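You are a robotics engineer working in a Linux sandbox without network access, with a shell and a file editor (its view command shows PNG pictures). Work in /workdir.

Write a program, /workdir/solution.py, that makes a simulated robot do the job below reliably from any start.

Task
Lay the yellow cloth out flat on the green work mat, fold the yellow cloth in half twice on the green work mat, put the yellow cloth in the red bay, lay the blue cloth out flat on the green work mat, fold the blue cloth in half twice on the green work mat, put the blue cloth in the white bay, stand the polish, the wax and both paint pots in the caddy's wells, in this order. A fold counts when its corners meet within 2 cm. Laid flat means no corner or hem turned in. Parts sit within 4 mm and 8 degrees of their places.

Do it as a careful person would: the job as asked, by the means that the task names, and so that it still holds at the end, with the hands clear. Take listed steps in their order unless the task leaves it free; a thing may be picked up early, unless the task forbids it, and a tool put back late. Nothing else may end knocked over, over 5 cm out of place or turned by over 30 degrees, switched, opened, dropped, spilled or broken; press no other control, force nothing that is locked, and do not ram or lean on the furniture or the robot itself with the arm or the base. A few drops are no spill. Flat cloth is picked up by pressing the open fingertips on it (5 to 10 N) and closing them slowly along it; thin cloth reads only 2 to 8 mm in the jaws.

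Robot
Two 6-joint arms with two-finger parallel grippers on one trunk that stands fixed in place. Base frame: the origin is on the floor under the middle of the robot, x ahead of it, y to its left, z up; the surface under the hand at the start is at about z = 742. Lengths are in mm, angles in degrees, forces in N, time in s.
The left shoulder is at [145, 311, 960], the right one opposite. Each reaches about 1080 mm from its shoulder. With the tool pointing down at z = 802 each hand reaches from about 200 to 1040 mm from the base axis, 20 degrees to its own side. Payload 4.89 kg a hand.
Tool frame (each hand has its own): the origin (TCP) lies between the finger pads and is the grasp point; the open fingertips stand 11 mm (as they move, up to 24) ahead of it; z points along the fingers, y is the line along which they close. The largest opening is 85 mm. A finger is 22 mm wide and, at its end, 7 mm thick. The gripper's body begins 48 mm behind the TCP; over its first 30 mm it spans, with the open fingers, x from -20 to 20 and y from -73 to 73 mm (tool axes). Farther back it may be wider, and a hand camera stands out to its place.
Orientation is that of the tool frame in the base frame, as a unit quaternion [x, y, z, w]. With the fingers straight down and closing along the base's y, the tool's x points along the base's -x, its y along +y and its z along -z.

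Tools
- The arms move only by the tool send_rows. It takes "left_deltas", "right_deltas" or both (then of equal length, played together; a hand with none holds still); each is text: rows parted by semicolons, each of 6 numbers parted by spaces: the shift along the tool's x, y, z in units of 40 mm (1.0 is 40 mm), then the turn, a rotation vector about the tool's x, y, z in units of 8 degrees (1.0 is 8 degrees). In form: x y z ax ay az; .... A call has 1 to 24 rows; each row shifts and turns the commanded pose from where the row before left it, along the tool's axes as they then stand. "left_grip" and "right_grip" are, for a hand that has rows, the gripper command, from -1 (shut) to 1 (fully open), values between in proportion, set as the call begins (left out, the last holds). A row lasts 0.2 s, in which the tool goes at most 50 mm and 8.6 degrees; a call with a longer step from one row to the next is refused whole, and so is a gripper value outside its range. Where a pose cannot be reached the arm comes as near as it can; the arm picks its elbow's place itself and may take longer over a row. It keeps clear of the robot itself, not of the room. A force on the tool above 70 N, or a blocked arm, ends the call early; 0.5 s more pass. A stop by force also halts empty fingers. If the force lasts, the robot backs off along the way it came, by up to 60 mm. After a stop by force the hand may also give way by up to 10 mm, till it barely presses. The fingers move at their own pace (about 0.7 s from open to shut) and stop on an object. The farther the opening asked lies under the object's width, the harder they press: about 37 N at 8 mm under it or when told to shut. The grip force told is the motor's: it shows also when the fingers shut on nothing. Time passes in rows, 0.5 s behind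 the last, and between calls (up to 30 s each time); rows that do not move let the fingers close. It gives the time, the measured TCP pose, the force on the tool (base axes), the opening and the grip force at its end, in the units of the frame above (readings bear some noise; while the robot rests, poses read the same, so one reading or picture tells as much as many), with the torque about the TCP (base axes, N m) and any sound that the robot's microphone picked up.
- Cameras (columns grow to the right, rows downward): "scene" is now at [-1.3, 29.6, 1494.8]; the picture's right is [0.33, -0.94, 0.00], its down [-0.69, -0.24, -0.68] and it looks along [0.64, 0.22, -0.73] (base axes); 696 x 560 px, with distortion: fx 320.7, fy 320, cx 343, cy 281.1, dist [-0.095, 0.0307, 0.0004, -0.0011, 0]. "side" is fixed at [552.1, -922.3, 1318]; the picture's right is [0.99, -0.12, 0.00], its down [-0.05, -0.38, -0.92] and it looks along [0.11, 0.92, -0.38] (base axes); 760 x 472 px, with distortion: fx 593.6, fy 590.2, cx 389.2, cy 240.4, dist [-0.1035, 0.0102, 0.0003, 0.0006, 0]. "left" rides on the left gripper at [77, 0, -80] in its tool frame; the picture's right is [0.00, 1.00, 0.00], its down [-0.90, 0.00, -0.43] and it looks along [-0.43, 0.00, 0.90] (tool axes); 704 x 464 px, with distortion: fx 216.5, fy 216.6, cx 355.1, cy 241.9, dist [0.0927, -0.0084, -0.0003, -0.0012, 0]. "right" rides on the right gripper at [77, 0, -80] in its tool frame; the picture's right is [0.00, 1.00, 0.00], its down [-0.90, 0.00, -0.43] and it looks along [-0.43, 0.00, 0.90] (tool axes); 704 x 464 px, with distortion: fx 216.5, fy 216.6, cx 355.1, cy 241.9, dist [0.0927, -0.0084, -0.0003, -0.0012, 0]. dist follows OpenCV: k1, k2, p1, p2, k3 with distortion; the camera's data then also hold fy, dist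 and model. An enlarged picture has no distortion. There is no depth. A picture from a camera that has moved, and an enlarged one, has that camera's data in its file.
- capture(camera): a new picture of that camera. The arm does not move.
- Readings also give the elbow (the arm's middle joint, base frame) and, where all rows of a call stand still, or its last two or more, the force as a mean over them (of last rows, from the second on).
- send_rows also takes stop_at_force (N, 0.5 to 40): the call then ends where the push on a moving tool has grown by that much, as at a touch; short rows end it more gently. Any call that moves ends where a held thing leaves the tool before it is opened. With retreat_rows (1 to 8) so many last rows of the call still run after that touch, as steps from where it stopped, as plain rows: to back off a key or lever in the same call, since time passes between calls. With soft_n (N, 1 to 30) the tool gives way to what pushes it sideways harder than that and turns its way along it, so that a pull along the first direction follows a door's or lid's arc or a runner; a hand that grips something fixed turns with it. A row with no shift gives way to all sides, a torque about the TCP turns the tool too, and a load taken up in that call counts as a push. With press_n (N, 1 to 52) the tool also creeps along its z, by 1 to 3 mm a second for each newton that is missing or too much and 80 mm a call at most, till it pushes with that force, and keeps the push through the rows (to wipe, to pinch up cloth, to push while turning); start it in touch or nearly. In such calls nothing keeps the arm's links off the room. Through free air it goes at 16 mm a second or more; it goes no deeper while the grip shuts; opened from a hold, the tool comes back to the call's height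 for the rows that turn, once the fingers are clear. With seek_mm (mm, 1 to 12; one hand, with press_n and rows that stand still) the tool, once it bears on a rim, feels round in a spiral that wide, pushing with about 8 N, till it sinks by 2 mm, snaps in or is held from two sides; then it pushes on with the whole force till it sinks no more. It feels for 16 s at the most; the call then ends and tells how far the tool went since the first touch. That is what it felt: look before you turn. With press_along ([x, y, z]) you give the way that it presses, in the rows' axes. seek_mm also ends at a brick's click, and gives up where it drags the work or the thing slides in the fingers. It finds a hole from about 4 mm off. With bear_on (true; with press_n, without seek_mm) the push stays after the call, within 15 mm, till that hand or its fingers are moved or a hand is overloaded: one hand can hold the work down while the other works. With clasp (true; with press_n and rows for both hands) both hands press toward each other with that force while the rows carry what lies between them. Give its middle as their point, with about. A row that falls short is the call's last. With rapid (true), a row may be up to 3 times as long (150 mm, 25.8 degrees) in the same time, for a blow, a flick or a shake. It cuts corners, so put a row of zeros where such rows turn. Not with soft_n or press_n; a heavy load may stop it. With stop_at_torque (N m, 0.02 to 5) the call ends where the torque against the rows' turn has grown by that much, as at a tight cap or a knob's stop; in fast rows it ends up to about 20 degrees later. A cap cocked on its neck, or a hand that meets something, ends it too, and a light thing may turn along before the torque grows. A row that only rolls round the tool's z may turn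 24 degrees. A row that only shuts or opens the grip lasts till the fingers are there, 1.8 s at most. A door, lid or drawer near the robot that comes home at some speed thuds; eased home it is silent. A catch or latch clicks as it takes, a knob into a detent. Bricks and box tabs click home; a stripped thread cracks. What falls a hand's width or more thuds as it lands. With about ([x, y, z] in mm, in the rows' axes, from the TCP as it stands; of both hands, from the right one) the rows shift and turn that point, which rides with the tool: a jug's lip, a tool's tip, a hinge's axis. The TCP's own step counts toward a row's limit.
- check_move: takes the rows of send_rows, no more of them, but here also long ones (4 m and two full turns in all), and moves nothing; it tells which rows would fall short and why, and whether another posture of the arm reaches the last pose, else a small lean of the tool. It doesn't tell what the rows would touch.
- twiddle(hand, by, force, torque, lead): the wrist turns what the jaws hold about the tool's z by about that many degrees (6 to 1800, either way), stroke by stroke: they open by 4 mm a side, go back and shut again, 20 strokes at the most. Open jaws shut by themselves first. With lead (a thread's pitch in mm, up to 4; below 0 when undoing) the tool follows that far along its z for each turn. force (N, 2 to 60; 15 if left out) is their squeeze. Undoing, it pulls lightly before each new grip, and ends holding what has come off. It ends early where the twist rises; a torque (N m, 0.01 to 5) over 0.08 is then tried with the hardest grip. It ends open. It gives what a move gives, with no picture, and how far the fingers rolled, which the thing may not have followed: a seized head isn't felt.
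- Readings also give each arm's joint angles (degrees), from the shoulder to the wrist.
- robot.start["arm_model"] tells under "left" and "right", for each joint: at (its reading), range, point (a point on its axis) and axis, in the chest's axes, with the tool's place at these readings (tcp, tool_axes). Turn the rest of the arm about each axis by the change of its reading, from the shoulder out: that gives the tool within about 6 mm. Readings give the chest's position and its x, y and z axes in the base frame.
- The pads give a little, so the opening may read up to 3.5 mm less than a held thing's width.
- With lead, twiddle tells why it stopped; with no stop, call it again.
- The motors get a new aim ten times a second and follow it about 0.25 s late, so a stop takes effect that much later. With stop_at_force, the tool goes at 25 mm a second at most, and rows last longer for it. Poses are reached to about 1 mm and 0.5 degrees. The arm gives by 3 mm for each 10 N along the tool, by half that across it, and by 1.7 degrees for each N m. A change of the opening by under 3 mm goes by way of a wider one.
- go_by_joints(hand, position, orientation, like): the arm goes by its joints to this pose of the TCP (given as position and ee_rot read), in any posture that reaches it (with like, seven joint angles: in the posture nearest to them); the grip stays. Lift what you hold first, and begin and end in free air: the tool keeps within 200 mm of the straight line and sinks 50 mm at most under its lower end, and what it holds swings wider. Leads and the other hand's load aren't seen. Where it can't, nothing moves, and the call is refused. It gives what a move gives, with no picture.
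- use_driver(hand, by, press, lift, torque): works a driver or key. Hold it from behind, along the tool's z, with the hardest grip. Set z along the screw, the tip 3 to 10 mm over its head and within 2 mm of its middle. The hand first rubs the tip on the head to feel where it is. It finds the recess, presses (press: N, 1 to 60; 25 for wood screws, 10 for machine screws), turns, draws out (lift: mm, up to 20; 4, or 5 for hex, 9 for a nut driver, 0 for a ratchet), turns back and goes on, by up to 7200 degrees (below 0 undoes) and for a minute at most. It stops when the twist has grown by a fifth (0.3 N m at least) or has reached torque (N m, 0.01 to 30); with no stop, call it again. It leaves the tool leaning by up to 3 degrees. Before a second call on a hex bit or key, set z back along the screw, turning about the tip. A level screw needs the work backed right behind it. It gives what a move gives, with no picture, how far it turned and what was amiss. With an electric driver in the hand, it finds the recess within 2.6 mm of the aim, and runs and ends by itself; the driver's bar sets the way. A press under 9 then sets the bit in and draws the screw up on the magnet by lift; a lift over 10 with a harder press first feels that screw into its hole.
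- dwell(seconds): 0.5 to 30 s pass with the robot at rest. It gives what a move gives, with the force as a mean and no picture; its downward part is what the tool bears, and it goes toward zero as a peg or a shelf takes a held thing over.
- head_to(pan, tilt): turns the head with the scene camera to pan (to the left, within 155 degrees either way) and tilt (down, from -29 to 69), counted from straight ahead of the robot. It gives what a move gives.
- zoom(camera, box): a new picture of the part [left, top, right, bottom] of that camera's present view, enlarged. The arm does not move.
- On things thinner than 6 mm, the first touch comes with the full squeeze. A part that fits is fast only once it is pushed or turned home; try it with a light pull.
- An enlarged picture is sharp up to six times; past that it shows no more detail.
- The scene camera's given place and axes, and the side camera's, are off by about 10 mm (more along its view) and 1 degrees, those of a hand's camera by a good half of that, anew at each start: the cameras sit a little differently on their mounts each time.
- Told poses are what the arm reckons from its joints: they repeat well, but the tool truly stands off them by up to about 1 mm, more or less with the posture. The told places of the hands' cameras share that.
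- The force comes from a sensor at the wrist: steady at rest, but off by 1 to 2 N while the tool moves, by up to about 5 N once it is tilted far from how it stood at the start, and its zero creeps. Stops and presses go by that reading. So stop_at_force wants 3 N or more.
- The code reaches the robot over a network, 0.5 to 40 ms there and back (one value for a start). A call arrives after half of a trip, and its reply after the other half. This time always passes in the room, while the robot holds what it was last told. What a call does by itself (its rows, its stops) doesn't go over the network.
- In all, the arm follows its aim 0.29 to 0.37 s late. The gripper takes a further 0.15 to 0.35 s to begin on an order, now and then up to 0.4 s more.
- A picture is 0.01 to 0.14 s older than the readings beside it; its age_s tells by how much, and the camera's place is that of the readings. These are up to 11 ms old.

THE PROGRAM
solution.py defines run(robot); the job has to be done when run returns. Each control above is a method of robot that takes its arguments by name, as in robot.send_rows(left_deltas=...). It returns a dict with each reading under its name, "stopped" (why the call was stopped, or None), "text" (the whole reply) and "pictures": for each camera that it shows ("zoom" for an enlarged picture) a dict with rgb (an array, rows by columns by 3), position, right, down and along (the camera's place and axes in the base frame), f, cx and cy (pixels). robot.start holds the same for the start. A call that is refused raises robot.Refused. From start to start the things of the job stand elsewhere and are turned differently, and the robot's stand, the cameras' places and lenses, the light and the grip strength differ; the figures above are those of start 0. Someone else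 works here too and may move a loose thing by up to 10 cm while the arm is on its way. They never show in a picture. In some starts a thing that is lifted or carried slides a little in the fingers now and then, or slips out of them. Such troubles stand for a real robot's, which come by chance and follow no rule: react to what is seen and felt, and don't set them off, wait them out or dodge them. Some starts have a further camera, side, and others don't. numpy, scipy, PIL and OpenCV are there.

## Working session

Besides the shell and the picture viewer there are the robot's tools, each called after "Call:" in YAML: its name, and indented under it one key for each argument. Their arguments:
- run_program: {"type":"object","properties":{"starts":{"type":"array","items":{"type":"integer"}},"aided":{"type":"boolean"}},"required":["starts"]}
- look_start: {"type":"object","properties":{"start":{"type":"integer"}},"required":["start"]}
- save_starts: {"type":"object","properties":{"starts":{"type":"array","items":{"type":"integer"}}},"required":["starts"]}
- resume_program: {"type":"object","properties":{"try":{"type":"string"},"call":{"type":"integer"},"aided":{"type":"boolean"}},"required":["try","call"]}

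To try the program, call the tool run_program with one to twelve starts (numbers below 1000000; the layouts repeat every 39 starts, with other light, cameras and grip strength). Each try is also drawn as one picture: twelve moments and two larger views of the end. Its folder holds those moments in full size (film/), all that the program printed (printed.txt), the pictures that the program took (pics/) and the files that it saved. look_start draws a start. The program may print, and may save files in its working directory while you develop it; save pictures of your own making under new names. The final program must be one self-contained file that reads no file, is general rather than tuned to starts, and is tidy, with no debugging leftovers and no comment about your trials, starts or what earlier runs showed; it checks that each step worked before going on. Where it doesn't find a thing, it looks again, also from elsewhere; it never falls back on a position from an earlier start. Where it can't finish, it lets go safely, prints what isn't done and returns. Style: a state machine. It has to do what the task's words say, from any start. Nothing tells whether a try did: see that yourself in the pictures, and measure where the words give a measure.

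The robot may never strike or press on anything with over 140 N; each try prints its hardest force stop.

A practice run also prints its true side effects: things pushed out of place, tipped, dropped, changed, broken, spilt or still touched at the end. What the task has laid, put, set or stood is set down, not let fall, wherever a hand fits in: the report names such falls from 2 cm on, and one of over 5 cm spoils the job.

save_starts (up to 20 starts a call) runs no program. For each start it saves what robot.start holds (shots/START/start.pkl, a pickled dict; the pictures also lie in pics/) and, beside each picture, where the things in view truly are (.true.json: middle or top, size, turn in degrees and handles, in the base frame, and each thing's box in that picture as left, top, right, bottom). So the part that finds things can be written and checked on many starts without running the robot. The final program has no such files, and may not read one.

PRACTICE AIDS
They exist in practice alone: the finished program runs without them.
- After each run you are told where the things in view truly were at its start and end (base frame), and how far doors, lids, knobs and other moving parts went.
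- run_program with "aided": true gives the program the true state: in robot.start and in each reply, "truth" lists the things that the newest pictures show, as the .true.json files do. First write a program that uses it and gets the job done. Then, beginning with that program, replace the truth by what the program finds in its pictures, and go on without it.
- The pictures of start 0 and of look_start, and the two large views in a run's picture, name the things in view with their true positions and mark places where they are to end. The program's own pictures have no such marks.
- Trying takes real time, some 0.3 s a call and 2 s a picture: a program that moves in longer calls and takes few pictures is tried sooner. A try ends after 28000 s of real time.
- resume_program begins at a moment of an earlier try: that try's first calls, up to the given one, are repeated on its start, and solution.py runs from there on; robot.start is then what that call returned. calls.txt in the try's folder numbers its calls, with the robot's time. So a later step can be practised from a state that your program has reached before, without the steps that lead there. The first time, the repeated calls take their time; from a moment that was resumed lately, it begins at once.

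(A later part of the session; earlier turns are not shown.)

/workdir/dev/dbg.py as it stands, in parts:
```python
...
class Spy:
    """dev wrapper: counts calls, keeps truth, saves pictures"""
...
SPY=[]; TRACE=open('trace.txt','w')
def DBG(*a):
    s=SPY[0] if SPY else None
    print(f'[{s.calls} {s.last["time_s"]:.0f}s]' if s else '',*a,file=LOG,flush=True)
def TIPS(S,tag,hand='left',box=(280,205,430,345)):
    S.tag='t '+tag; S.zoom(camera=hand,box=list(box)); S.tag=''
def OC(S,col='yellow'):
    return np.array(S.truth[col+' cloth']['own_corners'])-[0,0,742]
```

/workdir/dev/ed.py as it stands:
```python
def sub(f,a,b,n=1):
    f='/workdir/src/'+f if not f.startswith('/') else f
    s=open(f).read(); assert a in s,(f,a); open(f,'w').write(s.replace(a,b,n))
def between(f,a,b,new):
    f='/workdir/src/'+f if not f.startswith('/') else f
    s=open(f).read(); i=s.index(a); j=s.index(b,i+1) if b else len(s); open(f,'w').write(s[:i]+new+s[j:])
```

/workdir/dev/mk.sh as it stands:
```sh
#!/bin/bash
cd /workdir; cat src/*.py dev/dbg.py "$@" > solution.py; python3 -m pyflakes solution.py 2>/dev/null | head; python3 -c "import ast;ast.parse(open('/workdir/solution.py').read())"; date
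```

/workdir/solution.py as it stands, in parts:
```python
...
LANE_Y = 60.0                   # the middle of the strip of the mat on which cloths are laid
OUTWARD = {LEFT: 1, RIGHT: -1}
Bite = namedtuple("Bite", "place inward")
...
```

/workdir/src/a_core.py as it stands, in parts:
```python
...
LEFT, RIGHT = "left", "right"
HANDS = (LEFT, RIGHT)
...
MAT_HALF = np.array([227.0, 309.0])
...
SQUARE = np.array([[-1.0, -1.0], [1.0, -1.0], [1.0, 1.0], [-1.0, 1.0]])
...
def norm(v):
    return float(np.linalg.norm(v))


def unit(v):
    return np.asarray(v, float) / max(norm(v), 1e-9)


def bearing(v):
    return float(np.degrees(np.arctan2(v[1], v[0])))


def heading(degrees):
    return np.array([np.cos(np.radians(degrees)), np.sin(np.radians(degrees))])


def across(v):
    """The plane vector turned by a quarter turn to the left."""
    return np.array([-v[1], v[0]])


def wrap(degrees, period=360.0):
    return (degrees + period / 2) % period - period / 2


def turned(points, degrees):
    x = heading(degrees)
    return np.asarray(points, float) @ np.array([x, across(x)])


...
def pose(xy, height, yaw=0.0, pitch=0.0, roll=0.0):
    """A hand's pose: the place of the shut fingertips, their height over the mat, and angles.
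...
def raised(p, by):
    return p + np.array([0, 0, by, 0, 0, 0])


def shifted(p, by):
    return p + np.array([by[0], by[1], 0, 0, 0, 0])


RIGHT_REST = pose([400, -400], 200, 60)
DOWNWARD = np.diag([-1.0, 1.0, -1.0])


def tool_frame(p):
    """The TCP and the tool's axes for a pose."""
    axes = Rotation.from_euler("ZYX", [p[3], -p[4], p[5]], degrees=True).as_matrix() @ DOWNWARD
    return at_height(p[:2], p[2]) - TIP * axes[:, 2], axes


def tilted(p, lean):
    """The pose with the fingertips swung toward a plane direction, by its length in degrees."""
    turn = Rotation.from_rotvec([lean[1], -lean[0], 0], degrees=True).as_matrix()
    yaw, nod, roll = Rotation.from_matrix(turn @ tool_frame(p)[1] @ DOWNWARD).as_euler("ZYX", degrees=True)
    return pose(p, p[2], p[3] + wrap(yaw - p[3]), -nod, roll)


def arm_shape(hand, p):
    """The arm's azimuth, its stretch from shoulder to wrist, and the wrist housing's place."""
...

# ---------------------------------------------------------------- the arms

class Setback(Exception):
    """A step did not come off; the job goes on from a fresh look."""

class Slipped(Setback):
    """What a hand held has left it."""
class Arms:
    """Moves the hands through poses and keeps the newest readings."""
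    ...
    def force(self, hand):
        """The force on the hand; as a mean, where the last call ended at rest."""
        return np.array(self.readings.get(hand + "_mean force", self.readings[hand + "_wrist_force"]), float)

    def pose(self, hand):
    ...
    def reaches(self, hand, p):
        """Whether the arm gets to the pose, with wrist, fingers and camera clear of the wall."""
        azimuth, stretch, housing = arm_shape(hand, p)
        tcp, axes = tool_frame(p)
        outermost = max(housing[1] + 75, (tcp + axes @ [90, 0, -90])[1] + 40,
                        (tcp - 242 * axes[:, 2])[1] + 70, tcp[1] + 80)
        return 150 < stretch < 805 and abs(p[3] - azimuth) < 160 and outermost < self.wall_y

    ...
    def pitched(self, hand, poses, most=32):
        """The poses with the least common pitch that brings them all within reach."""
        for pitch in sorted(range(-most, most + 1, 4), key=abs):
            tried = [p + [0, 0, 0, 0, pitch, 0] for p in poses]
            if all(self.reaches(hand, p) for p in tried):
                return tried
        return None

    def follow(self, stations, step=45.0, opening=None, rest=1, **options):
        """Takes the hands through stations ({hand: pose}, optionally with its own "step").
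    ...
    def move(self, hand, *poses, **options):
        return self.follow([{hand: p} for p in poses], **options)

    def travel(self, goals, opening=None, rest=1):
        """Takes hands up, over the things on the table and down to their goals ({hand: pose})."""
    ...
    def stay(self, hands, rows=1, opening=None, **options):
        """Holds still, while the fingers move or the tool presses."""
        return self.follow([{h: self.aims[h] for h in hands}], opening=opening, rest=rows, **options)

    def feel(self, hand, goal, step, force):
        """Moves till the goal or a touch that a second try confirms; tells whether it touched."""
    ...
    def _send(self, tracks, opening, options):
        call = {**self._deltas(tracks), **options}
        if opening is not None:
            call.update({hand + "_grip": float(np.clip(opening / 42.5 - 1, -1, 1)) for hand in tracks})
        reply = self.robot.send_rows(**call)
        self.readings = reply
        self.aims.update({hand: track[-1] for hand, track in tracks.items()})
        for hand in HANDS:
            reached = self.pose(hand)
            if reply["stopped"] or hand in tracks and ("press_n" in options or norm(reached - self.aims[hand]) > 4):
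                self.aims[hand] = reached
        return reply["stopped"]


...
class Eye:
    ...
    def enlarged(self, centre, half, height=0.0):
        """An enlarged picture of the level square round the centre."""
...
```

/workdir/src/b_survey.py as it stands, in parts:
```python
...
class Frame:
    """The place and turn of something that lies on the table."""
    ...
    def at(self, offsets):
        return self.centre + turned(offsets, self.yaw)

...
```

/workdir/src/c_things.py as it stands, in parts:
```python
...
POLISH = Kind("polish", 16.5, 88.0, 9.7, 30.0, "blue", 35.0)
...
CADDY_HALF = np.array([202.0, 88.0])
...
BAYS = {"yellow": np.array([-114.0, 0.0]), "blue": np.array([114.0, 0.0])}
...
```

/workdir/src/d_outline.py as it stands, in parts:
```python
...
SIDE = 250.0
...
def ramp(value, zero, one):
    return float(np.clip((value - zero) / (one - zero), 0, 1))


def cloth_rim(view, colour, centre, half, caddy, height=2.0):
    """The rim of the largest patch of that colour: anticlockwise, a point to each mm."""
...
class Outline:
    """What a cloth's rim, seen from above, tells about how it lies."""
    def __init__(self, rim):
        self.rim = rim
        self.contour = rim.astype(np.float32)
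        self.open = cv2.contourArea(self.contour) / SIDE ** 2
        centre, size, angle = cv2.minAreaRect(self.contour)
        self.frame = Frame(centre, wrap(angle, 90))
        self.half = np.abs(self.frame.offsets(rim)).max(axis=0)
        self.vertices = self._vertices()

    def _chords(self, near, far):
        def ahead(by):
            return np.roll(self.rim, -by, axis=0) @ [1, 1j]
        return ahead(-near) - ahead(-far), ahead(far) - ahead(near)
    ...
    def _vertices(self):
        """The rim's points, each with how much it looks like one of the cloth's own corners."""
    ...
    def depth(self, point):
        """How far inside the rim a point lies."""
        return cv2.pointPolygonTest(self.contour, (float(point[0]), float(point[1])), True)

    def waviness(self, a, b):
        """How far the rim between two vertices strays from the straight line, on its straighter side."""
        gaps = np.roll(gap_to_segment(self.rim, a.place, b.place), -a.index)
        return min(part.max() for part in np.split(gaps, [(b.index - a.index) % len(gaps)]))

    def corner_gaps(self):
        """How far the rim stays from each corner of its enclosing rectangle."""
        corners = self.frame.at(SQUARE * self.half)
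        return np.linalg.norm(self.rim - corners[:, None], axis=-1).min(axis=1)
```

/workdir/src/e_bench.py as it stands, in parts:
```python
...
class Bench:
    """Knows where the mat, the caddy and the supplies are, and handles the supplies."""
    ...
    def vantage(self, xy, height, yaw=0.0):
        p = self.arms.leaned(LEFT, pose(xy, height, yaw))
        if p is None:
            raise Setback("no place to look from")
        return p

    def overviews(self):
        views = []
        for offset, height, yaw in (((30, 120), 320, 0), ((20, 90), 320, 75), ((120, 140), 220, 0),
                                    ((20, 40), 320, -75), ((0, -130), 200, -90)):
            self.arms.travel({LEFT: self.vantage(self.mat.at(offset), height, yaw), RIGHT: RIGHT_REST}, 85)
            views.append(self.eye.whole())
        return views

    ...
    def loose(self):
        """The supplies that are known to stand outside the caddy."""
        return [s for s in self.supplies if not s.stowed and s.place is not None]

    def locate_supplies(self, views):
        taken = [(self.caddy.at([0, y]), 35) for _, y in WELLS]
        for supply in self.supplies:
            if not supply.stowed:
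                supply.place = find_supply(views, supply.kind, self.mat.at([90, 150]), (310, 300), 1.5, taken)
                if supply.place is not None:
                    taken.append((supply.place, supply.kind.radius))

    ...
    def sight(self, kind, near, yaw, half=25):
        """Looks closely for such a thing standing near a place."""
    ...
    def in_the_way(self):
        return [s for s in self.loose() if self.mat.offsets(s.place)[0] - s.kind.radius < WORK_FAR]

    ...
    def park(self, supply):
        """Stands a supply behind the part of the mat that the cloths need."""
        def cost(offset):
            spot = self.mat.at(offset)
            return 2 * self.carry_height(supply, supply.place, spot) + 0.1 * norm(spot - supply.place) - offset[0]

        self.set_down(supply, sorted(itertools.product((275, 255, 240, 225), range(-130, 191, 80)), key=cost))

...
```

```bash
cd /workdir && cp -r src /tmp/src_bak1 && python3 - <<'EOF'
exec(open('/workdir/dev/ed.py').read())
sub('a_core.py','''

# ---------------------------------------------------------------- the arms
''','''

def hand_gap(poses):
    """The room between the two hands, each taken as a chain of balls."""
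    chains = []
    for hand, p in poses.items():
        tcp, axes = tool_frame(p)
        chains.append(np.vstack([tcp + HAND_BALLS[:, :3] @ axes.T, arm_shape(hand, p)[2]]))
    radii = np.append(HAND_BALLS[:, 3], 65)
    return (np.linalg.norm(chains[0][:, None] - chains[1], axis=-1) - radii[:, None] - radii).min()


# ---------------------------------------------------------------- the arms
''')
sub('a_core.py','''DOWNWARD = np.diag([-1.0, 1.0, -1.0])
''','''DOWNWARD = np.diag([-1.0, 1.0, -1.0])
HAND_BALLS = np.array([[0, 0, 8, 25], [0, 0, -30, 48], [0, 0, -70, 62], [0, 0, -130, 48], [0, 0, -185, 50],
                       [0, 0, -242, 65], [77, 0, -80, 35]], float)      # in the tool's axes, with radius
''')
sub('a_core.py','''            reached = self.pose(hand)
''','''            reached = self.pose(hand)
            if hand in tracks and not reply["stopped"] and norm(reached - self.aims[hand]) > 6: DBG('   SHORT', hand, self.aims[hand], reached - self.aims[hand])
''')
between('d_outline.py','    def corner_gaps','', '''    def gap(self, point):
        return float(np.linalg.norm(self.rim - point, axis=1).min())

    def crossing(self, point, direction):
        """The rim's point next to a point, on the line through it in that direction."""
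        offsets = np.abs(turned(self.rim - point, -bearing(direction)))
        return self.rim[(offsets @ [1, 8]).argmin()]

    def _corners(self):
        """Where the hems of a four-sided cloth meet or would meet, anticlockwise from the near right."""
        corners = self.frame.at(SQUARE * self.half)
        for corner in corners:
            rim = np.roll(self.rim, -np.linalg.norm(self.rim - corner, axis=1).argmin(), axis=0)
            skip = int(min(8 + 1.5 * self.gap(corner), len(rim) / 12))
            span = len(rim) // 12
            (a, p), (b, q) = (cv2.fitLine(hem.astype(np.float32), cv2.DIST_L1, 0, 0.01, 0.01).reshape(2, 2)
                              for hem in (rim[skip:skip + span], rim[-skip - span:-skip]))
            if abs(across(a) @ b) > 0.8:
                corner[:] = p + a * ((q - p) @ across(b)) / (a @ across(b))
        return corners
''')
sub('d_outline.py','''        self.vertices = self._vertices()
''','''        self.vertices = self._vertices()
        self.corners = self._corners()
        self.sides = np.linalg.norm(np.roll(self.corners, -1, axis=0) - self.corners, axis=1)
        self.gaps = np.array([max(-self.depth(corner), 0) for corner in self.corners])
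''')
EOF
cat > src/f_cloth.py <<'EOF'


# ---------------------------------------------------------------- handling a cloth

LANE_Y = 80.0                   # the middle of the strip of the mat on which cloths are laid
OUTWARD = {LEFT: 1, RIGHT: -1}
SPLAY = {LEFT: 15.0, RIGHT: 25.0}

# Ways to lay what hangs from the hands: advance, height, the fingertips' trailing lean, mm a row.
TRAIL_WAY = ((0, 370, 0, 12), (30, 335, 0, 22), (110, 290, 0, 22), (210, 205, 0, 22), (340, 50, 15, 22),
             (370, 15, 20, 22))
SPREAD_WAY = ((0, 285, 0, 12), (25, 240, 0, 15), (75, 195, 5, 18), (165, 120, 15, 22), (270, 35, 30, 22),
              (310, 10, 30, 12))
FOLD_WAY = ((0, 138, 0, 25), (1, 136, 0, 0.7), (15, 112, 0, 14), (50, 88, 12, 16), (100, 50, 30, 16),
            (135, 21, 30, 16), (150, 12, 30, 10))


def tip_retreat(opening):
    """How far the open fingertips stand back from the shut ones."""
    return np.interp(opening, [25, 40, 60, 85], [0, 1.4, 4.8, 13])


def placed(hold, frame, height, lean=(0, 0)):
    """The poses of hands that stand as the hold ({hand: pose}) says within a frame."""
    return {h: tilted(pose(frame.at(p[:2]), height, p[3] + frame.yaw, p[4]), lean) for h, p in hold.items()}


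def laying(hold, start, direction, way):
    """The stations that lay a hanging cloth from a start frame on, along a direction in that frame."""
    ahead = turned(direction, start.yaw)
    return [{**placed(hold, Frame(start.centre + advance * ahead, start.yaw), height, -lean * ahead), "step": step}
            for advance, height, lean, step in way]


def abreast(span):
    """The hold of two hands side by side, leaning apart."""
    return {h: pose([0, OUTWARD[h] * span / 2], 0, -90 * OUTWARD[h], SPLAY[h]) for h in HANDS}


class Cloth:
    """Spreads, folds and puts away the cloth of one colour."""

    def __init__(self, bench, colour):
        self.bench, self.arms, self.colour = bench, bench.arms, colour
        self.outline = None
        self.random = np.random.default_rng(0)

    def look(self, centre, half, height, level=2.0):
        """Takes the outline from above, with the hands clear of the cloth."""
        bench = self.bench
        poses = [pose(centre + [45, 0], h) for h in range(height, height - 101, -20)]
        above = next((p for p in poses if self.arms.reaches(LEFT, p)), None)
        above = bench.vantage(poses[-1][:2], poses[-1][2]) if above is None else above
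        self.arms.travel({LEFT: above, RIGHT: bench.aside()}, 85)
        SPY[0].tag = 'look ' + self.colour  # DBG
        rim = cloth_rim(bench.eye.enlarged(centre, half), self.colour, centre, half + 100, bench.caddy, level)
        SPY[0].tag = ''  # DBG
        self.outline = None if rim is None else Outline(rim)
        return self.outline

    def find(self, offsets):
        """Looks for the cloth at these places of the mat, and again where it lies off the picture's middle."""
        for centre in self.bench.mat.at(offsets):
            for _ in range(3):
                if self.look(centre, 225, 330) is None:
                    break
                if np.abs(self.outline.rim - centre).max() < 185:
                    return self.outline
                offset = self.bench.mat.offsets((self.outline.rim.min(axis=0) + self.outline.rim.max(axis=0)) / 2)
                centre, last = self.bench.mat.at(np.clip(offset, [-200, -200], [150, 350])), centre
                if norm(centre - last) < 30:
                    return self.outline
        if self.outline is None:
            raise Setback(f"the {self.colour} cloth is not to be seen")
        return self.outline

    def within_reach(self, stations):
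        return all(self.arms.reaches(h, s[h]) for s in stations for h in HANDS if h in s)

    def carry(self, stations, rest=1):
        """Takes the held cloth through stations, with the tools leaning where reach needs it."""
        hands = [h for h in HANDS if h in stations[0]]
        for station, hand in itertools.product(stations, hands):
            leaned = self.arms.leaned(hand, station[hand])
            station[hand] = station[hand] if leaned is None else leaned
        self.arms.follow(stations, rest=rest)
        if min(self.arms.width(h) for h in hands) < 1.0:
            raise Slipped("the cloth has left the fingers")

    def pinch(self, grips, opening=30.0, push=1.5, steps=1):
        """Presses the open fingertips on the cloth and closes them along it."""
        arms = self.arms
        arms.travel({h: raised(p, 55) for h, p in grips.items()}, opening, rest=0)
        for extra in (0.0, 0.7):
            arms.follow([{h: raised(p, 8 + 11 * np.sin(np.radians(abs(p[4])))) for h, p in grips.items()}],
                        step=20, rest=0)
            for hand, p in grips.items():
                arms.feel(hand, raised(p, -8), 2, 3)
            arms.follow([{h: raised(arms.aims[h], -extra - np.interp(arm_shape(h, p)[1], [400, 560], [0.5, push]))
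                          for h, p in grips.items()}], rest=0)
            widths = np.linspace(opening, 0, steps + 1)
            for last, width in zip(widths, widths[1:]):
                arms.follow([{h: raised(arms.aims[h], tip_retreat(last) - tip_retreat(max(width, 30)))
                              for h in grips}], opening=width)
            DBG('   shut', *[(h[0], round(arm_shape(h, p)[1]), round(p[4]), round(arms.pose(h)[2], 1), arms.force(h)[2], arms.width(h)) for h, p in grips.items()])
            grips = {h: p for h, p in grips.items() if arms.width(h) < 1.5}
            if not grips:
                return
            arms.follow([{h: raised(p, 25) for h, p in grips.items()}], step=8, opening=opening, rest=0)
        raise Setback("the fingers missed the cloth")

    def let_go(self, hands, opening=30.0):
        arms = self.arms
        arms.stay(hands, 3, opening=opening)
        arms.follow([{h: arms.aims[h] - np.r_[50 * tool_frame(arms.aims[h])[1][:, 2], 0, 0, 0]
                      for h in hands}], step=15, rest=0)

    def grip_at(self, hand, place, inward, natural):
        """What speaks against pinching there along the inward direction, and the pose for it."""
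        ideal = natural + wrap(bearing(inward) + 90 - natural, 180)
        choices = []
        for turn in range(-45, 46, 15) if self.bench.room_at(place) else ():
            ends = self.arms.pitched(hand, [pose(place, h, ideal + turn) for h in (0, 60)])
            if ends is not None:
                heel = np.clip(ends[0][4], -8, 8) * heading(ideal + turn)
                choices.append(((turn / 60) ** 2 + (ends[0][4] / 50) ** 2, shifted(ends[0], heel)))
        return min(choices, key=lambda choice: choice[0], default=(np.inf, None))

    def choose_point(self, bite=13.0):
        """The best grip for the left hand alone: at a likely corner, else anywhere on the cloth."""
        outline, choices = self.outline, []
        spots = [(v.place + bite * v.inward, v.inward, v.corner) for v in outline.vertices]
        for place in outline.rim[::40]:
            inward = unit(outline.frame.centre - place)
            spots += [(place + depth * inward, inward, -0.3 - depth / 100) for depth in (25, 60)]
        for place, inward, merit in spots:
            cost, grip = self.grip_at(LEFT, place, inward, 0)
            if grip is not None and outline.depth(place + 15 * inward) > 6:
                choices.append((merit - cost + self.random.normal(0, 0.15), grip))
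        if not choices:
            raise Setback(f"the {self.colour} cloth is out of reach")
        return max(choices, key=lambda choice: choice[0])[1]

    def trail(self, grip):
        """Lifts the cloth by one point till it hangs, and trails it out across the mat."""
        mat = self.bench.mat
        start = Frame(mat.at([-30, 330]), mat.yaw + 7)
        hold = {LEFT: pose([0, 0], 0, np.clip(grip[3] - start.yaw, -30, 30))}
        self.pinch({LEFT: grip})
        self.carry([{LEFT: pose(grip[:2] + share * (start.centre - grip[:2]), height, grip[3]), "step": step}
                    for share, height, step in ((0.1, 120, 25), (0.6, 370, 35))], rest=0)
        self.carry(laying(hold, start, [0, -1], TRAIL_WAY))
        self.let_go([LEFT])

    def choose_pair(self):
        """The best grips for both hands: at two likely corners, at best the ends of the far hem."""
        outline, choices = self.outline, []
        for right, left in itertools.permutations(outline.vertices, 2):
            span, turn = norm(left.place - right.place), wrap(bearing(left.place - right.place) - 90)
            if span < 135 or not -80 < turn < 100:
                continue
            costs, grips = zip(*(self.grip_at(h, v.place + 13 * v.inward, v.inward, turn - 90 * OUTWARD[h])
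                                 for h, v in ((LEFT, left), (RIGHT, right))))
            hem = ramp(outline.waviness(left, right), 25, 10) * ramp(abs(span - 240), 45, 20)
            turns_over = (outline.rim.mean(axis=0) - left.place) @ heading(turn) < 0
            merit = ((left.corner + right.corner) * (1 + 0.5 * hem) + (0.7 + 0.6 * turns_over) * hem
                     + min(span, 260) / 200 - 2 * left.corner * right.corner * ramp(span, 262, 280)
                     - sum(costs) - (turn / 150) ** 2 + self.random.normal(0, 0.1))
            if np.isfinite(merit) and hand_gap(dict(zip(HANDS, grips))) > 25:
                choices.append((merit, dict(zip(HANDS, grips))))
        return max(choices, key=lambda choice: choice[0])[1] if choices else None

    def spread(self, grips):
        """Lifts the cloth by two points, draws it out between them and lays it toward the robot."""
        mat = self.bench.mat
        line = grips[LEFT][:2] - grips[RIGHT][:2]
        middle, span, turn = grips[RIGHT][:2] + line / 2, norm(line) - 15, wrap(bearing(line) - 90 - mat.yaw)
        start = Frame(mat.at([min(170, self.bench.free_depth() - 50), LANE_Y]), mat.yaw)
        aloft, stations = placed(abreast(span), start, 0), []
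        for share, height in ((0, 40), (0.1, 120), (0.25, 200), (0.5, 270), (0.75, 285), (1, 285)):
            frame = Frame(middle + share * (start.at([-40, 0]) - middle), mat.yaw + (1 - share) * turn)
            stations.append({h: np.r_[p[:3], grips[h][3:] + share * (aloft[h][3:] - grips[h][3:])]
                             for h, p in placed(abreast(span), frame, height).items()} | {"step": 28})
        self.pinch(grips)
        self.carry(stations, rest=3)
        self.carry(laying(abreast(self.draw_out(span)), start, [-1, 0], SPREAD_WAY))
        self.let_go(HANDS)

    def draw_out(self, span):
        """Parts the hands till the cloth between them begins to pull; returns the span just short of that."""
        arms = self.arms
        line = unit(arms.aims[LEFT][:2] - arms.aims[RIGHT][:2])
        ends = {h: shifted(arms.aims[h], OUTWARD[h] * line * max(300 - span, 1) / 2) for h in HANDS}

        def pull():
            return (arms.force(RIGHT) - arms.force(LEFT))[:2] @ line / 2

        slack = pull()
        while arms.follow([ends], step=2, stop_at_force=2.5, rest=0):
            arms.stay(HANDS, 3)
            DBG('   pull', round(norm(arms.pose(LEFT)[:2] - arms.pose(RIGHT)[:2])), pull() - slack)
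            if pull() - slack > 0.8:
                break
        DBG('   drawn', round(span), round(norm(arms.pose(LEFT)[:2] - arms.pose(RIGHT)[:2])), pull() - slack, [arms.width(h) for h in HANDS])
        return norm(arms.pose(LEFT)[:2] - arms.pose(RIGHT)[:2]) - 5

    def dress(self, index):
        """Strokes a corner that lies turned in back out with the shut fingers, and pats it down."""
        corner, gap = self.outline.corners[index], self.outline.gaps[index]
        inward = unit(self.outline.frame.centre - corner)
        yaw = wrap(bearing(inward) + 90, 180)
        way = [pose(corner + depth * inward, height, yaw) for depth, height in
               ((2 * gap + 28, 30), (2 * gap + 28, 3.5), (-15, 3.5), (-15, 25), (16, 25), (16, 6), (16, -3))]
        self.arms.travel({LEFT: way[0]}, 0, rest=0)
        self.arms.follow([{LEFT: p, "step": step} for p, step in zip(way[1:], (10, 6, 20, 20, 10))], rest=0)
        self.arms.move(LEFT, way[-1], step=2, stop_at_force=3, rest=0)

    def fold(self, grips, frame, starts, direction, **pinching):
        """Lifts the cloth by the line between two grips, so that it hangs doubled, and lays it so."""
        hold = {h: pose(frame.offsets(p[:2]), 0, p[3] - frame.yaw, p[4]) for h, p in grips.items()}
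        ways = (laying(hold, start, direction, FOLD_WAY) for start in starts)
        way = next((way for way in ways if self.within_reach(way)), None)
        if way is None or not self.within_reach([grips]) or not all(self.bench.room_at(p[:2]) for p in grips.values()):
            raise Setback(f"the {self.colour} cloth lies out of reach for a fold")
        self.pinch(grips, **pinching)
        TRUE(self, 'pinched')  # DBG
        self.carry([{**placed(hold, frame, FOLD_WAY[0][1]), "step": 16}], rest=0)
        TRUE(self, 'up')  # DBG
        self.carry(way)
        self.let_go(HANDS)

    def midline(self, first):
        """The rim's points in the middles of a side and of the opposite one."""
        corners = np.roll(self.outline.corners, -first, axis=0)
        ends = corners[:2].mean(axis=0), corners[2:].mean(axis=0)
        return [self.outline.crossing(end, ends[1] - ends[0]) for end in ends]

    def fold_once(self):
        """Folds the flat cloth to a strip across the mat, its hems on the far side."""
        mat = self.bench.mat
        right, left = self.midline(0)
        frame = Frame((right + left) / 2, bearing(left - right) - 90)
        grips = {h: pose(end - 12 * OUTWARD[h] * unit(left - right), 0, frame.yaw - 90 * OUTWARD[h])
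                 for h, end in ((LEFT, left), (RIGHT, right))}
        farthest = min(185, self.bench.free_depth() - 35, 740 - mat.centre[0])
        starts = [Frame(mat.at([farthest - back, 65]), mat.yaw) for back in range(0, 61, 15)]
        self.fold(grips, frame, starts, [-1, 0])

    def fold_twice(self):
        """Folds the strip to a square whose new fold faces the cloth's bay."""
        mat = self.bench.mat
        far, near = self.midline(1)
        frame = Frame((near + far) / 2, bearing(far - near))
        grips = {LEFT: pose(far - 18 * unit(far - near), 0, frame.yaw, -20),
                 RIGHT: pose(near + 22 * unit(far - near), 0, frame.yaw, 20)}
        bay_x = mat.offsets(self.bench.caddy.at(BAYS[self.colour]))[0]
        xs = np.arange(max(-130, 440 - mat.centre[0]), self.bench.free_depth() - 150, 15)
        starts = [Frame(mat.at([x, 150]), mat.yaw + np.clip((bay_x - x) / 4, -40, 40))
                  for x in sorted(xs, key=lambda x: abs(x - bay_x))]
        self.fold(grips, frame, starts, [0, -1], opening=45, push=3.5, steps=3)

    def put_away(self):
        """Takes the folded cloth by its last fold and trails it low over the rim into its bay."""
        arms, caddy = self.arms, self.bench.caddy
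        bay = Frame(caddy.at(BAYS[self.colour]), caddy.yaw)
        edge = self.midline(0)[0]
        yaw = bearing(self.outline.corners[1] - self.outline.corners[0])
        inward = heading(yaw + 90)
        grip = pose(edge + 20 * inward, 13.4, yaw, 0, 35)
        arms.travel({LEFT: self.bench.vantage(self.bench.mat.at([-40, 230]), 200),
                     RIGHT: raised(shifted(grip, -20 * inward), 25)}, 30, rest=0)
        arms.follow([{RIGHT: shifted(grip, -20 * inward), "step": 8}, {RIGHT: grip, "step": 5}])
        arms.stay([RIGHT], 1, opening=0)
        DBG('   loop', arms.width(RIGHT))
        knots = np.array([grip[:2], grip[:2] - 60 * inward, bay.at([0, 170]), bay.at([0, -46])])
        shares = np.linspace(0, 1, 13)[1:, None]
        weights = shares ** [0, 1, 2, 3] * (1 - shares) ** [3, 2, 1, 0] * [1, 3, 3, 1]
        tail, stations = grip[:2] + 60 * inward, []
        for place in weights @ knots:
            tail = place + 60 * unit(tail - place)
            height = min(50, 13 + 0.8 * norm(place - grip[:2]), 19 + 0.6 * norm(place - knots[-1]))
            stations.append({RIGHT: pose(place, height, bearing(tail - place) - 90, 0, 35), "step": 12})
        stations[-1][RIGHT][5] = 28
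        self.carry(stations)
        self.let_go([RIGHT], 22)
EOF
cat > src/g_job.py <<'EOF'


# ---------------------------------------------------------------- the job

def is_spread(outline):
    return outline.open > 0.9 and np.abs(outline.sides - SIDE).max() < 14 and outline.gaps.max() < 40


def is_strip(outline):
    return (np.abs(outline.sides - [125, 250, 125, 250]).max() < 14 and outline.gaps.max() < 12)


def is_square(outline):
    return np.abs(outline.sides - 125).max() < 14 and outline.gaps.max() < 12


class Job:
    """The state machine: each state is a method that does one step and returns the next state."""

    def __init__(self, robot):
        self.robot = robot
        self.arms = Arms(robot)
        self.bench = Bench(self.arms)
        self.cloths = [Cloth(self.bench, colour) for colour in BAYS]
        self.dressed = 0

    @property
    def cloth(self):
        return self.cloths[0]

    def run(self):
        state, setbacks = self.survey, 0
        for _ in range(200):
            try:
                last = state  # DBG
                state = state()
                if NOTE(self, last, state): break  # DBG
            except (Setback, self.robot.Refused) as trouble:
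                DBG('SETBACK', state.__name__, str(trouble)[:90], *[(self.arms.pose(h).round(), self.arms.width(h)) for h in HANDS])
                setbacks += 1
                state = self.recover
            if state is None or setbacks > 25:
                break

    def survey(self):
        self.bench.survey()
        return self.clear_mat

    def clear_mat(self):
        bench = self.bench
        if any(s.place is None for s in bench.supplies):
            bench.locate_supplies(bench.overviews())
        if not bench.in_the_way():
            return self.inspect
        bench.park(min(bench.in_the_way(), key=lambda s: (s.kind is not POLISH, -s.place[0])))
        return self.clear_mat

    def inspect(self):
        cloth = self.cloth
        places = [(0, LANE_Y + 20), HEAPS[cloth.colour], (-160, 100), (0, -150)]
        outline = cloth.find(places if cloth.outline else places[1:] + places[:1])
        if not is_spread(outline):
            return self.trail if self.bench.mat.offsets(outline.frame.centre)[1] > 280 else self.spread
        if outline.gaps.max() > 8:
            return self.dress if self.dressed < 3 else self.spread
        return self.fold_once

    def trail(self):
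        self.cloth.trail(self.cloth.choose_point())
        return self.inspect

    def unfold(self):
        self.cloth.trail(self.cloth.choose_point(35))
        return self.inspect

    def spread(self):
        grips = self.cloth.choose_pair()
        if grips is None:
            return self.trail
        self.dressed = 0
        self.cloth.spread(grips)
        return self.inspect

    def dress(self):
        self.dressed += 1
        self.cloth.dress(self.cloth.outline.gaps.argmax())
        return self.inspect

    def check(self, half, level):
        hands = np.mean([self.arms.pose(h)[:2] for h in HANDS], axis=0)
        return self.cloth.look(hands + half, 190, 260, level)

    def fold_once(self):
        self.cloth.fold_once()
        outline = self.check([75, 0], 4)
        return self.inspect if outline is None else self.fold_twice if is_strip(outline) else self.unfold

    def fold_twice(self):
        self.cloth.fold_twice()
        outline = self.check([0, 70], 6)
        return self.inspect if outline is None else self.put_away if is_square(outline) else self.unfold

    def put_away(self):
        self.cloth.put_away()
        self.cloth.look(self.bench.caddy.at(BAYS[self.cloth.colour]), 120, 200, 10)
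        NOTE(self, self.put_away, self.put_away)  # DBG
        self.cloths.pop(0)
        return self.inspect if self.cloths else self.stow

    def stow(self):
        bench = self.bench
        supply = next((s for s in bench.supplies if not s.stowed), None)
        if supply is None:
            return None
        if supply.place is None:
            bench.locate_supplies(bench.overviews())
        if supply.place is None:
            raise Setback(f"the {supply.kind.name} is not to be seen")
        bench.stow(supply)
        return self.stow

    def recover(self):
        """Sets down what the hands hold, and lets go of it."""
        arms, mat = self.arms, self.bench.mat
        if self.bench.caddy is None:
            return self.survey
        shut = {h: arms.pose(h) for h in HANDS if arms.width(h) < 15}
        if any(arms.width(h) > 0.5 and p[2] > 25 for h, p in shut.items()):
            room = min(min(mat.offsets(p[:2])[0] + 150, p[2]) for p in shut.values())
            arms.follow([{h: np.r_[p[:2] - turned([max(room, 0), 0], mat.yaw), 25, p[3:]] for h, p in shut.items()}], step=20)
        for hand in HANDS:
            if arms.width(hand) < 60:
                self.cloths[0].let_go([hand], arms.width(hand) + 22) if self.cloths else arms.stay([hand], 2, opening=arms.width(hand) + 15)
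        return self.clear_mat if self.cloths else self.stow
EOF
python3 - <<'EOF'
exec(open('/workdir/dev/ed.py').read())
sub('e_bench.py','''    def overviews(self):''','''    def aside(self):
        """Where the right hand waits, out of the left one's way and sight."""
        return pose([430, self.mat.centre[1] - 420], 200, 50)

    def room_at(self, place):
        """Whether fingers can work there: on the table, clear of the caddy and of the supplies."""
        return (self.mat.offsets(place)[0] > 15 - MAT_HALF[0]
                and (np.abs(self.caddy.offsets(place)) - CADDY_HALF).max() > 35
                and all(norm(s.place - place) > s.kind.radius + 55 for s in self.loose()))

    def free_depth(self):
        """How far behind its middle the mat is free of supplies."""
        return min((self.mat.offsets(s.place)[0] - s.kind.radius for s in self.loose()), default=260.0)

    def overviews(self):''')
sub('f_cloth.py','OUTWARD = {','HEAPS = {"yellow": (-60, 340), "blue": (140, 340)}      # where to look first, in the mat\'s frame\nOUTWARD = {')
EOF
cat >> dev/dbg.py <<'EOF'
def pairs(c):
    D=np.linalg.norm(c[:,None]-c,axis=-1); return np.array([D[0,1],D[1,2],D[2,3],D[3,0],D[0,2],D[1,3]]).round().astype(int)
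def TRUE(C,tag):
    S=SPY[0]; TIPS(S,tag); TIPS(S,tag,'right')
    if C.colour+' cloth' in S.truth: c=OC(S,C.colour); DBG('  ',tag,[C.arms.width(h) for h in HANDS],pairs(c),'z',c[:,2])
def NOTE(J,last,nxt):
    S=SPY[0]; B=J.bench; n=last.__name__
    pickle.dump((B.eye.mount,B.mat.centre,B.mat.yaw,B.caddy.centre,B.caddy.yaw,[s.place for s in B.supplies]),open('state.pk' if J.cloths else 'state2.pk','wb')) if B.caddy else 0
    if J.cloths and J.cloth.outline and (n in('inspect','fold_once','fold_twice') or last==nxt and n=='put_away'):
        o=J.cloth.outline; t=S.truth.get(J.cloth.colour+' cloth')
        DBG(J.cloth.colour[0].upper(),n,'>',nxt.__name__,f'{o.open:.2f}',*((o.sides.round(),o.gaps.round()) if o.open>.85 or n!='inspect' else ()),'T',*((t['lies_open'],pairs(OC(S,J.cloth.colour)) if o.open>.85 or n!='inspect' else '') if t else ()))
    elif n=='stow': DBG('stow',[s.stowed for s in B.supplies])
    return S.last['time_s']>TMAX or STOP(J,n,nxt and nxt.__name__)
TMAX=1100; STOP=lambda J,a,b:False
EOF
cat > dev/main.py <<'EOF'
def run(robot):
    Job(Spy(robot)).run()
EOF
echo 'TMAX=800' > /tmp/opt.py; dev/mk.sh dev/main.py /tmp/opt.py; python3 --version
```

```text
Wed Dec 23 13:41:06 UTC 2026
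Python 3.13.15
```

Call:
run_program:
  starts: [12,7,2,3,10,37]
  aided: true

```text
start 12: the program ran to its end; ended at 808 s after 412 calls; force stops 0; side effects: none; picture: runs/037_start12/film.png
truly, at the start (base frame, mm): yellow cloth middle [425.0, 711.0, 754.0], its own corners [[379.0, 789.0, 741.0], [395.0, 702.0, 741.0], [444.0, 616.0, 741.0], [548.0, 722.0, 744.0]], 32% lying open; green work mat top [490.0, 295.0, 742.0], turned -90.0 degrees; red bay top [389.0, 103.0, 746.0], turned -90.0 degrees; blue cloth middle [694.0, 679.0, 755.0], its own corners [[597.0, 716.0, 749.0], [680.0, 655.0, 741.0], [820.0, 611.0, 741.0], [679.0, 782.0, 745.0]], 38% lying open; white bay top [617.0, 103.0, 746.0], turned -90.0 degrees; polish bottle middle [427.0, 443.0, 786.0], turned 62.0 degrees; wax tin middle [425.0, 355.0, 760.0], turned 136.0 degrees; paint pot middle [649.0, 417.0, 762.0], turned -49.0 degrees; paint pot middle [522.0, 295.0, 762.0], turned -166.0 degrees; polishing caddy middle [503.0, 103.0, 752.0], turned -90.0 degrees; instruction sheet middle [385.0, -150.0, 750.0], its own corners [[273.0, -87.0, 750.0], [288.0, -235.0, 750.0], [497.0, -213.0, 750.0], [482.0, -66.0, 750.0]], 100% lying open
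truly, at the end (base frame, mm): yellow cloth middle [493.0, 383.0, 744.0], its own corners [[617.0, 510.0, 751.0], [385.0, 498.0, 751.0], [368.0, 259.0, 747.0], [571.0, 286.0, 743.0]], 95% lying open; green work mat top [490.0, 295.0, 742.0], turned -90.0 degrees; red bay top [393.0, 94.0, 746.0], turned -95.0 degrees; blue cloth middle [694.0, 679.0, 755.0], its own corners [[597.0, 716.0, 749.0], [680.0, 655.0, 741.0], [820.0, 611.0, 741.0], [679.0, 782.0, 745.0]], 38% lying open; white bay top [620.0, 72.0, 746.0], turned -95.0 degrees; polish bottle middle [765.0, 485.0, 784.0], turned 63.0 degrees; wax tin middle [766.0, 245.0, 758.0], turned 136.0 degrees; paint pot middle [766.0, 405.0, 760.0], turned -49.0 degrees; paint pot middle [767.0, 326.0, 760.0], turned -166.0 degrees; polishing caddy middle [506.0, 83.0, 752.0], turned -95.0 degrees; instruction sheet middle [385.0, -150.0, 750.0], its own corners [[273.0, -87.0, 750.0], [288.0, -235.0, 750.0], [497.0, -213.0, 750.0], [482.0, -66.0, 750.0]], 100% lying open
truly, parts that move: parts scale tare button slides from 0 (shut) to 2 (open) mm: -0 at the start, -0 to -0 on the way, -0 at the end; desk lamp switch slides from 0 (shut) to 2 (open) mm: -0 at the start, -0 to -0 on the way, -0 at the end

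start 7: the program ran to its end; ended at 831 s after 409 calls; force stops 0; side effects: none; picture: runs/037_start7/film.png
truly, at the start (base frame, mm): yellow cloth middle [406.0, 541.0, 757.0], its own corners [[321.0, 556.0, 741.0], [392.0, 521.0, 741.0], [490.0, 490.0, 741.0], [453.0, 644.0, 746.0]], 28% lying open; green work mat top [490.0, 95.0, 742.0], turned -90.0 degrees; red bay top [389.0, -97.0, 746.0], turned -90.0 degrees; blue cloth middle [655.0, 469.0, 755.0], its own corners [[579.0, 499.0, 743.0], [635.0, 410.0, 741.0], [661.0, 408.0, 741.0], [671.0, 538.0, 741.0]], 26% lying open; white bay top [617.0, -97.0, 746.0], turned -90.0 degrees; polish bottle middle [636.0, 297.0, 786.0], turned -59.0 degrees; wax tin middle [720.0, 235.0, 760.0], turned -144.0 degrees; paint pot middle [545.0, 117.0, 762.0], turned -25.0 degrees; paint pot middle [468.0, 132.0, 762.0], turned 175.0 degrees; polishing caddy middle [503.0, -97.0, 752.0], turned -90.0 degrees
truly, at the end (base frame, mm): yellow cloth middle [446.0, 151.0, 744.0], its own corners [[327.0, 285.0, 743.0], [334.0, 60.0, 743.0], [565.0, 16.0, 743.0], [568.0, 263.0, 750.0]], 97% lying open; green work mat top [490.0, 95.0, 742.0], turned -90.0 degrees; red bay top [392.0, -105.0, 746.0], turned -94.0 degrees; blue cloth middle [655.0, 469.0, 755.0], its own corners [[579.0, 499.0, 743.0], [635.0, 410.0, 741.0], [661.0, 408.0, 741.0], [671.0, 538.0, 741.0]], 26% lying open; white bay top [619.0, -122.0, 746.0], turned -94.0 degrees; polish bottle middle [716.0, 46.0, 786.0], turned -59.0 degrees; wax tin middle [720.0, 235.0, 760.0], turned -144.0 degrees; paint pot middle [766.0, 126.0, 760.0], turned -28.0 degrees; paint pot middle [747.0, -34.0, 760.0], turned 175.0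 degrees; polishing caddy middle [505.0, -113.0, 752.0], turned -94.0 degrees; instruction sheet middle [385.0, -350.0, 750.0], its own corners [[273.0, -287.0, 750.0], [288.0, -435.0, 750.0], [497.0, -413.0, 750.0], [482.0, -265.0, 750.0]], 100% lying open
truly, parts that move: parts scale tare button slides from 0 (shut) to 2 (open) mm: -0 at the start, -0 to -0 on the way, -0 at the end; desk lamp switch slides from 0 (shut) to 2 (open) mm: -0 at the start, -0 to -0 on the way, -0 at the end

start 2: the program ran to its end; ended at 808 s after 382 calls; force stops 0; side effects: none; picture: runs/037_start2/film.png
truly, at the start (base frame, mm): yellow cloth middle [447.0, 556.0, 754.0], its own corners [[368.0, 596.0, 741.0], [431.0, 541.0, 741.0], [522.0, 482.0, 741.0], [539.0, 631.0, 742.0]], 30% lying open; green work mat top [540.0, 145.0, 742.0], turned -90.0 degrees; red bay top [439.0, -47.0, 746.0], turned -90.0 degrees; blue cloth middle [707.0, 547.0, 755.0], its own corners [[618.0, 558.0, 743.0], [689.0, 502.0, 741.0], [758.0, 602.0, 753.0], [683.0, 623.0, 741.0]], 29% lying open; white bay top [667.0, -47.0, 746.0], turned -90.0 degrees; polish bottle middle [520.0, 132.0, 786.0], turned 3.0 degrees; wax tin middle [600.0, 162.0, 760.0], turned -168.0 degrees; paint pot middle [644.0, 379.0, 762.0], turned -17.0 degrees; paint pot middle [744.0, 216.0, 762.0], turned -172.0 degrees; polishing caddy middle [553.0, -47.0, 752.0], turned -90.0 degrees; instruction sheet middle [435.0, -300.0, 750.0], its own corners [[323.0, -237.0, 750.0], [338.0, -385.0, 750.0], [547.0, -363.0, 750.0], [532.0, -215.0, 750.0]], 100% lying open
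truly, at the end (base frame, mm): yellow cloth middle [434.0, 242.0, 748.0], its own corners [[484.0, 256.0, 754.0], [378.0, 94.0, 743.0], [561.0, 217.0, 743.0], [426.0, 393.0, 750.0]], 53% lying open; green work mat top [540.0, 145.0, 742.0], turned -90.0 degrees; red bay top [440.0, -48.0, 746.0], turned -91.0 degrees; blue cloth middle [707.0, 547.0, 755.0], its own corners [[618.0, 558.0, 743.0], [689.0, 502.0, 741.0], [758.0, 602.0, 753.0], [683.0, 623.0, 741.0]], 29% lying open; white bay top [667.0, -51.0, 746.0], turned -91.0 degrees; polish bottle middle [815.0, 94.0, 784.0], turned 2.0 degrees; wax tin middle [815.0, 174.0, 758.0], turned -168.0 degrees; paint pot middle [817.0, 335.0, 760.0], turned -17.0 degrees; paint pot middle [816.0, 254.0, 760.0], turned -171.0 degrees; polishing caddy middle [553.0, -50.0, 752.0], turned -91.0 degrees; instruction sheet middle [435.0, -300.0, 750.0], its own corners [[323.0, -237.0, 750.0], [338.0, -385.0, 750.0], [547.0, -363.0, 750.0], [532.0, -215.0, 750.0]], 100% lying open
truly, parts that move: parts scale tare button slides from 0 (shut) to 2 (open) mm: -0 at the start, -0 to -0 on the way, -0 at the end

start 3: the program ran to its end; ended at 802 s after 403 calls; force stops 0; side effects: none; picture: runs/037_start3/film.png
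truly, at the start (base frame, mm): yellow cloth middle [577.0, 703.0, 756.0], its own corners [[480.0, 740.0, 741.0], [544.0, 689.0, 741.0], [641.0, 622.0, 741.0], [671.0, 777.0, 742.0]], 30% lying open; green work mat top [640.0, 245.0, 742.0], turned -90.0 degrees; red bay top [539.0, 53.0, 746.0], turned -90.0 degrees; blue cloth middle [812.0, 651.0, 760.0], its own corners [[738.0, 684.0, 742.0], [803.0, 614.0, 740.0], [829.0, 606.0, 799.0], [817.0, 724.0, 741.0]], 25% lying open; white bay top [767.0, 53.0, 746.0], turned -90.0 degrees; polish bottle middle [688.0, 466.0, 786.0], turned -144.0 degrees; wax tin middle [761.0, 314.0, 760.0], turned 63.0 degrees; paint pot middle [783.0, 449.0, 762.0], turned 24.0 degrees; paint pot middle [746.0, 232.0, 762.0], turned 134.0 degrees; polishing caddy middle [653.0, 53.0, 752.0], turned -90.0 degrees; instruction sheet middle [535.0, -200.0, 750.0], its own corners [[423.0, -138.0, 750.0], [438.0, -285.0, 750.0], [647.0, -263.0, 750.0], [632.0, -116.0, 750.0]], 100% lying open
truly, at the end (base frame, mm): yellow cloth middle [598.0, 331.0, 744.0], its own corners [[711.0, 454.0, 743.0], [721.0, 211.0, 750.0], [481.0, 209.0, 751.0], [479.0, 443.0, 743.0]], 93% lying open; green work mat top [640.0, 245.0, 742.0], turned -90.0 degrees; red bay top [539.0, 53.0, 746.0], turned -90.0 degrees; blue cloth middle [812.0, 651.0, 760.0], its own corners [[738.0, 684.0, 742.0], [803.0, 614.0, 740.0], [829.0, 606.0, 799.0], [817.0, 724.0, 741.0]], 25% lying open; white bay top [767.0, 53.0, 746.0], turned -90.0 degrees; polish bottle middle [915.0, 434.0, 784.0], turned -144.0 degrees; wax tin middle [914.0, 274.0, 758.0], turned 62.0 degrees; paint pot middle [916.0, 354.0, 760.0], turned 24.0 degrees; paint pot middle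 [916.0, 194.0, 760.0], turned 134.0 degrees; polishing caddy middle [653.0, 53.0, 752.0], turned -90.0 degrees; instruction sheet middle [535.0, -200.0, 750.0], its own corners [[423.0, -138.0, 750.0], [438.0, -285.0, 750.0], [647.0, -263.0, 750.0], [632.0, -116.0, 750.0]], 100% lying open
truly, parts that move: parts scale tare button slides from 0 (shut) to 2 (open) mm: -0 at the start, -0 to -0 on the way, -0 at the end; desk lamp switch slides from 0 (shut) to 2 (open) mm: -0 at the start, -0 to -0 on the way, -0 at the end

start 10: the program ran to its end; ended at 825 s after 421 calls; force stops 0; side effects: none; picture: runs/037_start10/film.png
truly, at the start (base frame, mm): yellow cloth middle [487.0, 644.0, 760.0], its own corners [[420.0, 701.0, 748.0], [458.0, 641.0, 741.0], [498.0, 550.0, 741.0], [490.0, 662.0, 797.0]], 21% lying open; green work mat top [590.0, 195.0, 742.0], turned -90.0 degrees; red bay top [489.0, 3.0, 746.0], turned -90.0 degrees; blue cloth middle [768.0, 607.0, 755.0], its own corners [[680.0, 644.0, 742.0], [732.0, 571.0, 741.0], [860.0, 538.0, 741.0], [769.0, 704.0, 744.0]], 33% lying open; white bay top [717.0, 3.0, 746.0], turned -90.0 degrees; polish bottle middle [599.0, 173.0, 786.0], turned -104.0 degrees; wax tin middle [714.0, 369.0, 760.0], turned 85.0 degrees; paint pot middle [626.0, 295.0, 762.0], turned 96.0 degrees; paint pot middle [714.0, 216.0, 762.0], turned -124.0 degrees; polishing caddy middle [603.0, 3.0, 752.0], turned -90.0 degrees; instruction sheet middle [485.0, -250.0, 750.0], its own corners [[373.0, -187.0, 750.0], [388.0, -335.0, 750.0], [597.0, -313.0, 750.0], [582.0, -166.0, 750.0]], 100% lying open
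truly, at the end (base frame, mm): yellow cloth middle [483.0, 245.0, 748.0], its own corners [[524.0, 308.0, 759.0], [528.0, 306.0, 756.0], [538.0, 314.0, 744.0], [533.0, 287.0, 742.0]], 25% lying open; green work mat top [590.0, 195.0, 742.0], turned -90.0 degrees; red bay top [489.0, 3.0, 746.0], turned -90.0 degrees; blue cloth middle [768.0, 607.0, 755.0], its own corners [[680.0, 644.0, 742.0], [732.0, 571.0, 741.0], [860.0, 538.0, 741.0], [769.0, 704.0, 744.0]], 33% lying open; white bay top [717.0, 3.0, 746.0], turned -90.0 degrees; polish bottle middle [866.0, 145.0, 784.0], turned -104.0 degrees; wax tin middle [866.0, 384.0, 758.0], turned 85.0 degrees; paint pot middle [866.0, 305.0, 760.0], turned 96.0 degrees; paint pot middle [867.0, 224.0, 760.0], turned -124.0 degrees; instruction sheet middle [485.0, -250.0, 750.0], its own corners [[373.0, -187.0, 750.0], [388.0, -335.0, 750.0], [597.0, -313.0, 750.0], [582.0, -166.0, 750.0]], 100% lying open; polishing caddy middle [603.0, 3.0, 752.0], turned -90.0 degrees; parts scale tare button middle [679.0, -405.0, 769.0], slid to -0.0 (shut 0.0, open 2.0); parts scale middle [765.0, -350.0, 759.0], turned -90.0 degrees
truly, parts that move: parts scale tare button slides from 0 (shut) to 2 (open) mm: -0 at the start, -0 to -0 on the way, -0 at the end

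start 37: the program ran to its end; ended at 809 s after 392 calls; force stops 0; side effects: pk yellow cloth is still touched; picture: runs/037_start37/film.png
truly, at the start (base frame, mm): yellow cloth middle [639.0, 594.0, 757.0], its own corners [[575.0, 661.0, 747.0], [609.0, 599.0, 741.0], [660.0, 501.0, 741.0], [755.0, 628.0, 743.0]], 28% lying open; green work mat top [740.0, 145.0, 742.0], turned -90.0 degrees; red bay top [639.0, -47.0, 746.0], turned -90.0 degrees; blue cloth middle [923.0, 562.0, 753.0], its own corners [[826.0, 562.0, 743.0], [902.0, 516.0, 741.0], [1060.0, 533.0, 741.0], [887.0, 657.0, 742.0]], 37% lying open; white bay top [867.0, -47.0, 746.0], turned -90.0 degrees; polish bottle middle [870.0, 92.0, 786.0], turned -151.0 degrees; wax tin middle [733.0, 246.0, 760.0], turned 44.0 degrees; paint pot middle [937.0, 285.0, 762.0], turned 143.0 degrees; paint pot middle [696.0, 413.0, 762.0], turned 68.0 degrees; polishing caddy middle [753.0, -47.0, 752.0], turned -90.0 degrees; instruction sheet middle [635.0, -300.0, 750.0], its own corners [[523.0, -238.0, 750.0], [538.0, -385.0, 750.0], [747.0, -363.0, 750.0], [732.0, -216.0, 750.0]], 100% lying open
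truly, at the end (base frame, mm): yellow cloth middle [626.0, 298.0, 744.0], its own corners [[514.0, 162.0, 751.0], [509.0, 383.0, 744.0], [741.0, 430.0, 743.0], [739.0, 203.0, 743.0]], 96% lying open; green work mat top [740.0, 145.0, 742.0], turned -90.0 degrees; red bay top [639.0, -47.0, 746.0], turned -90.0 degrees; blue cloth middle [923.0, 562.0, 753.0], its own corners [[826.0, 562.0, 743.0], [902.0, 516.0, 741.0], [1060.0, 533.0, 741.0], [887.0, 657.0, 742.0]], 37% lying open; white bay top [867.0, -47.0, 746.0], turned -90.0 degrees; polish bottle middle [1014.0, 254.0, 784.0], turned -151.0 degrees; wax tin middle [996.0, 175.0, 758.0], turned 44.0 degrees; paint pot middle [1016.0, 334.0, 760.0], turned 143.0 degrees; paint pot middle [967.0, 95.0, 762.0], turned 69.0 degrees; instruction sheet middle [635.0, -300.0, 750.0], its own corners [[523.0, -238.0, 750.0], [538.0, -385.0, 750.0], [747.0, -363.0, 750.0], [732.0, -216.0, 750.0]], 100% lying open
```

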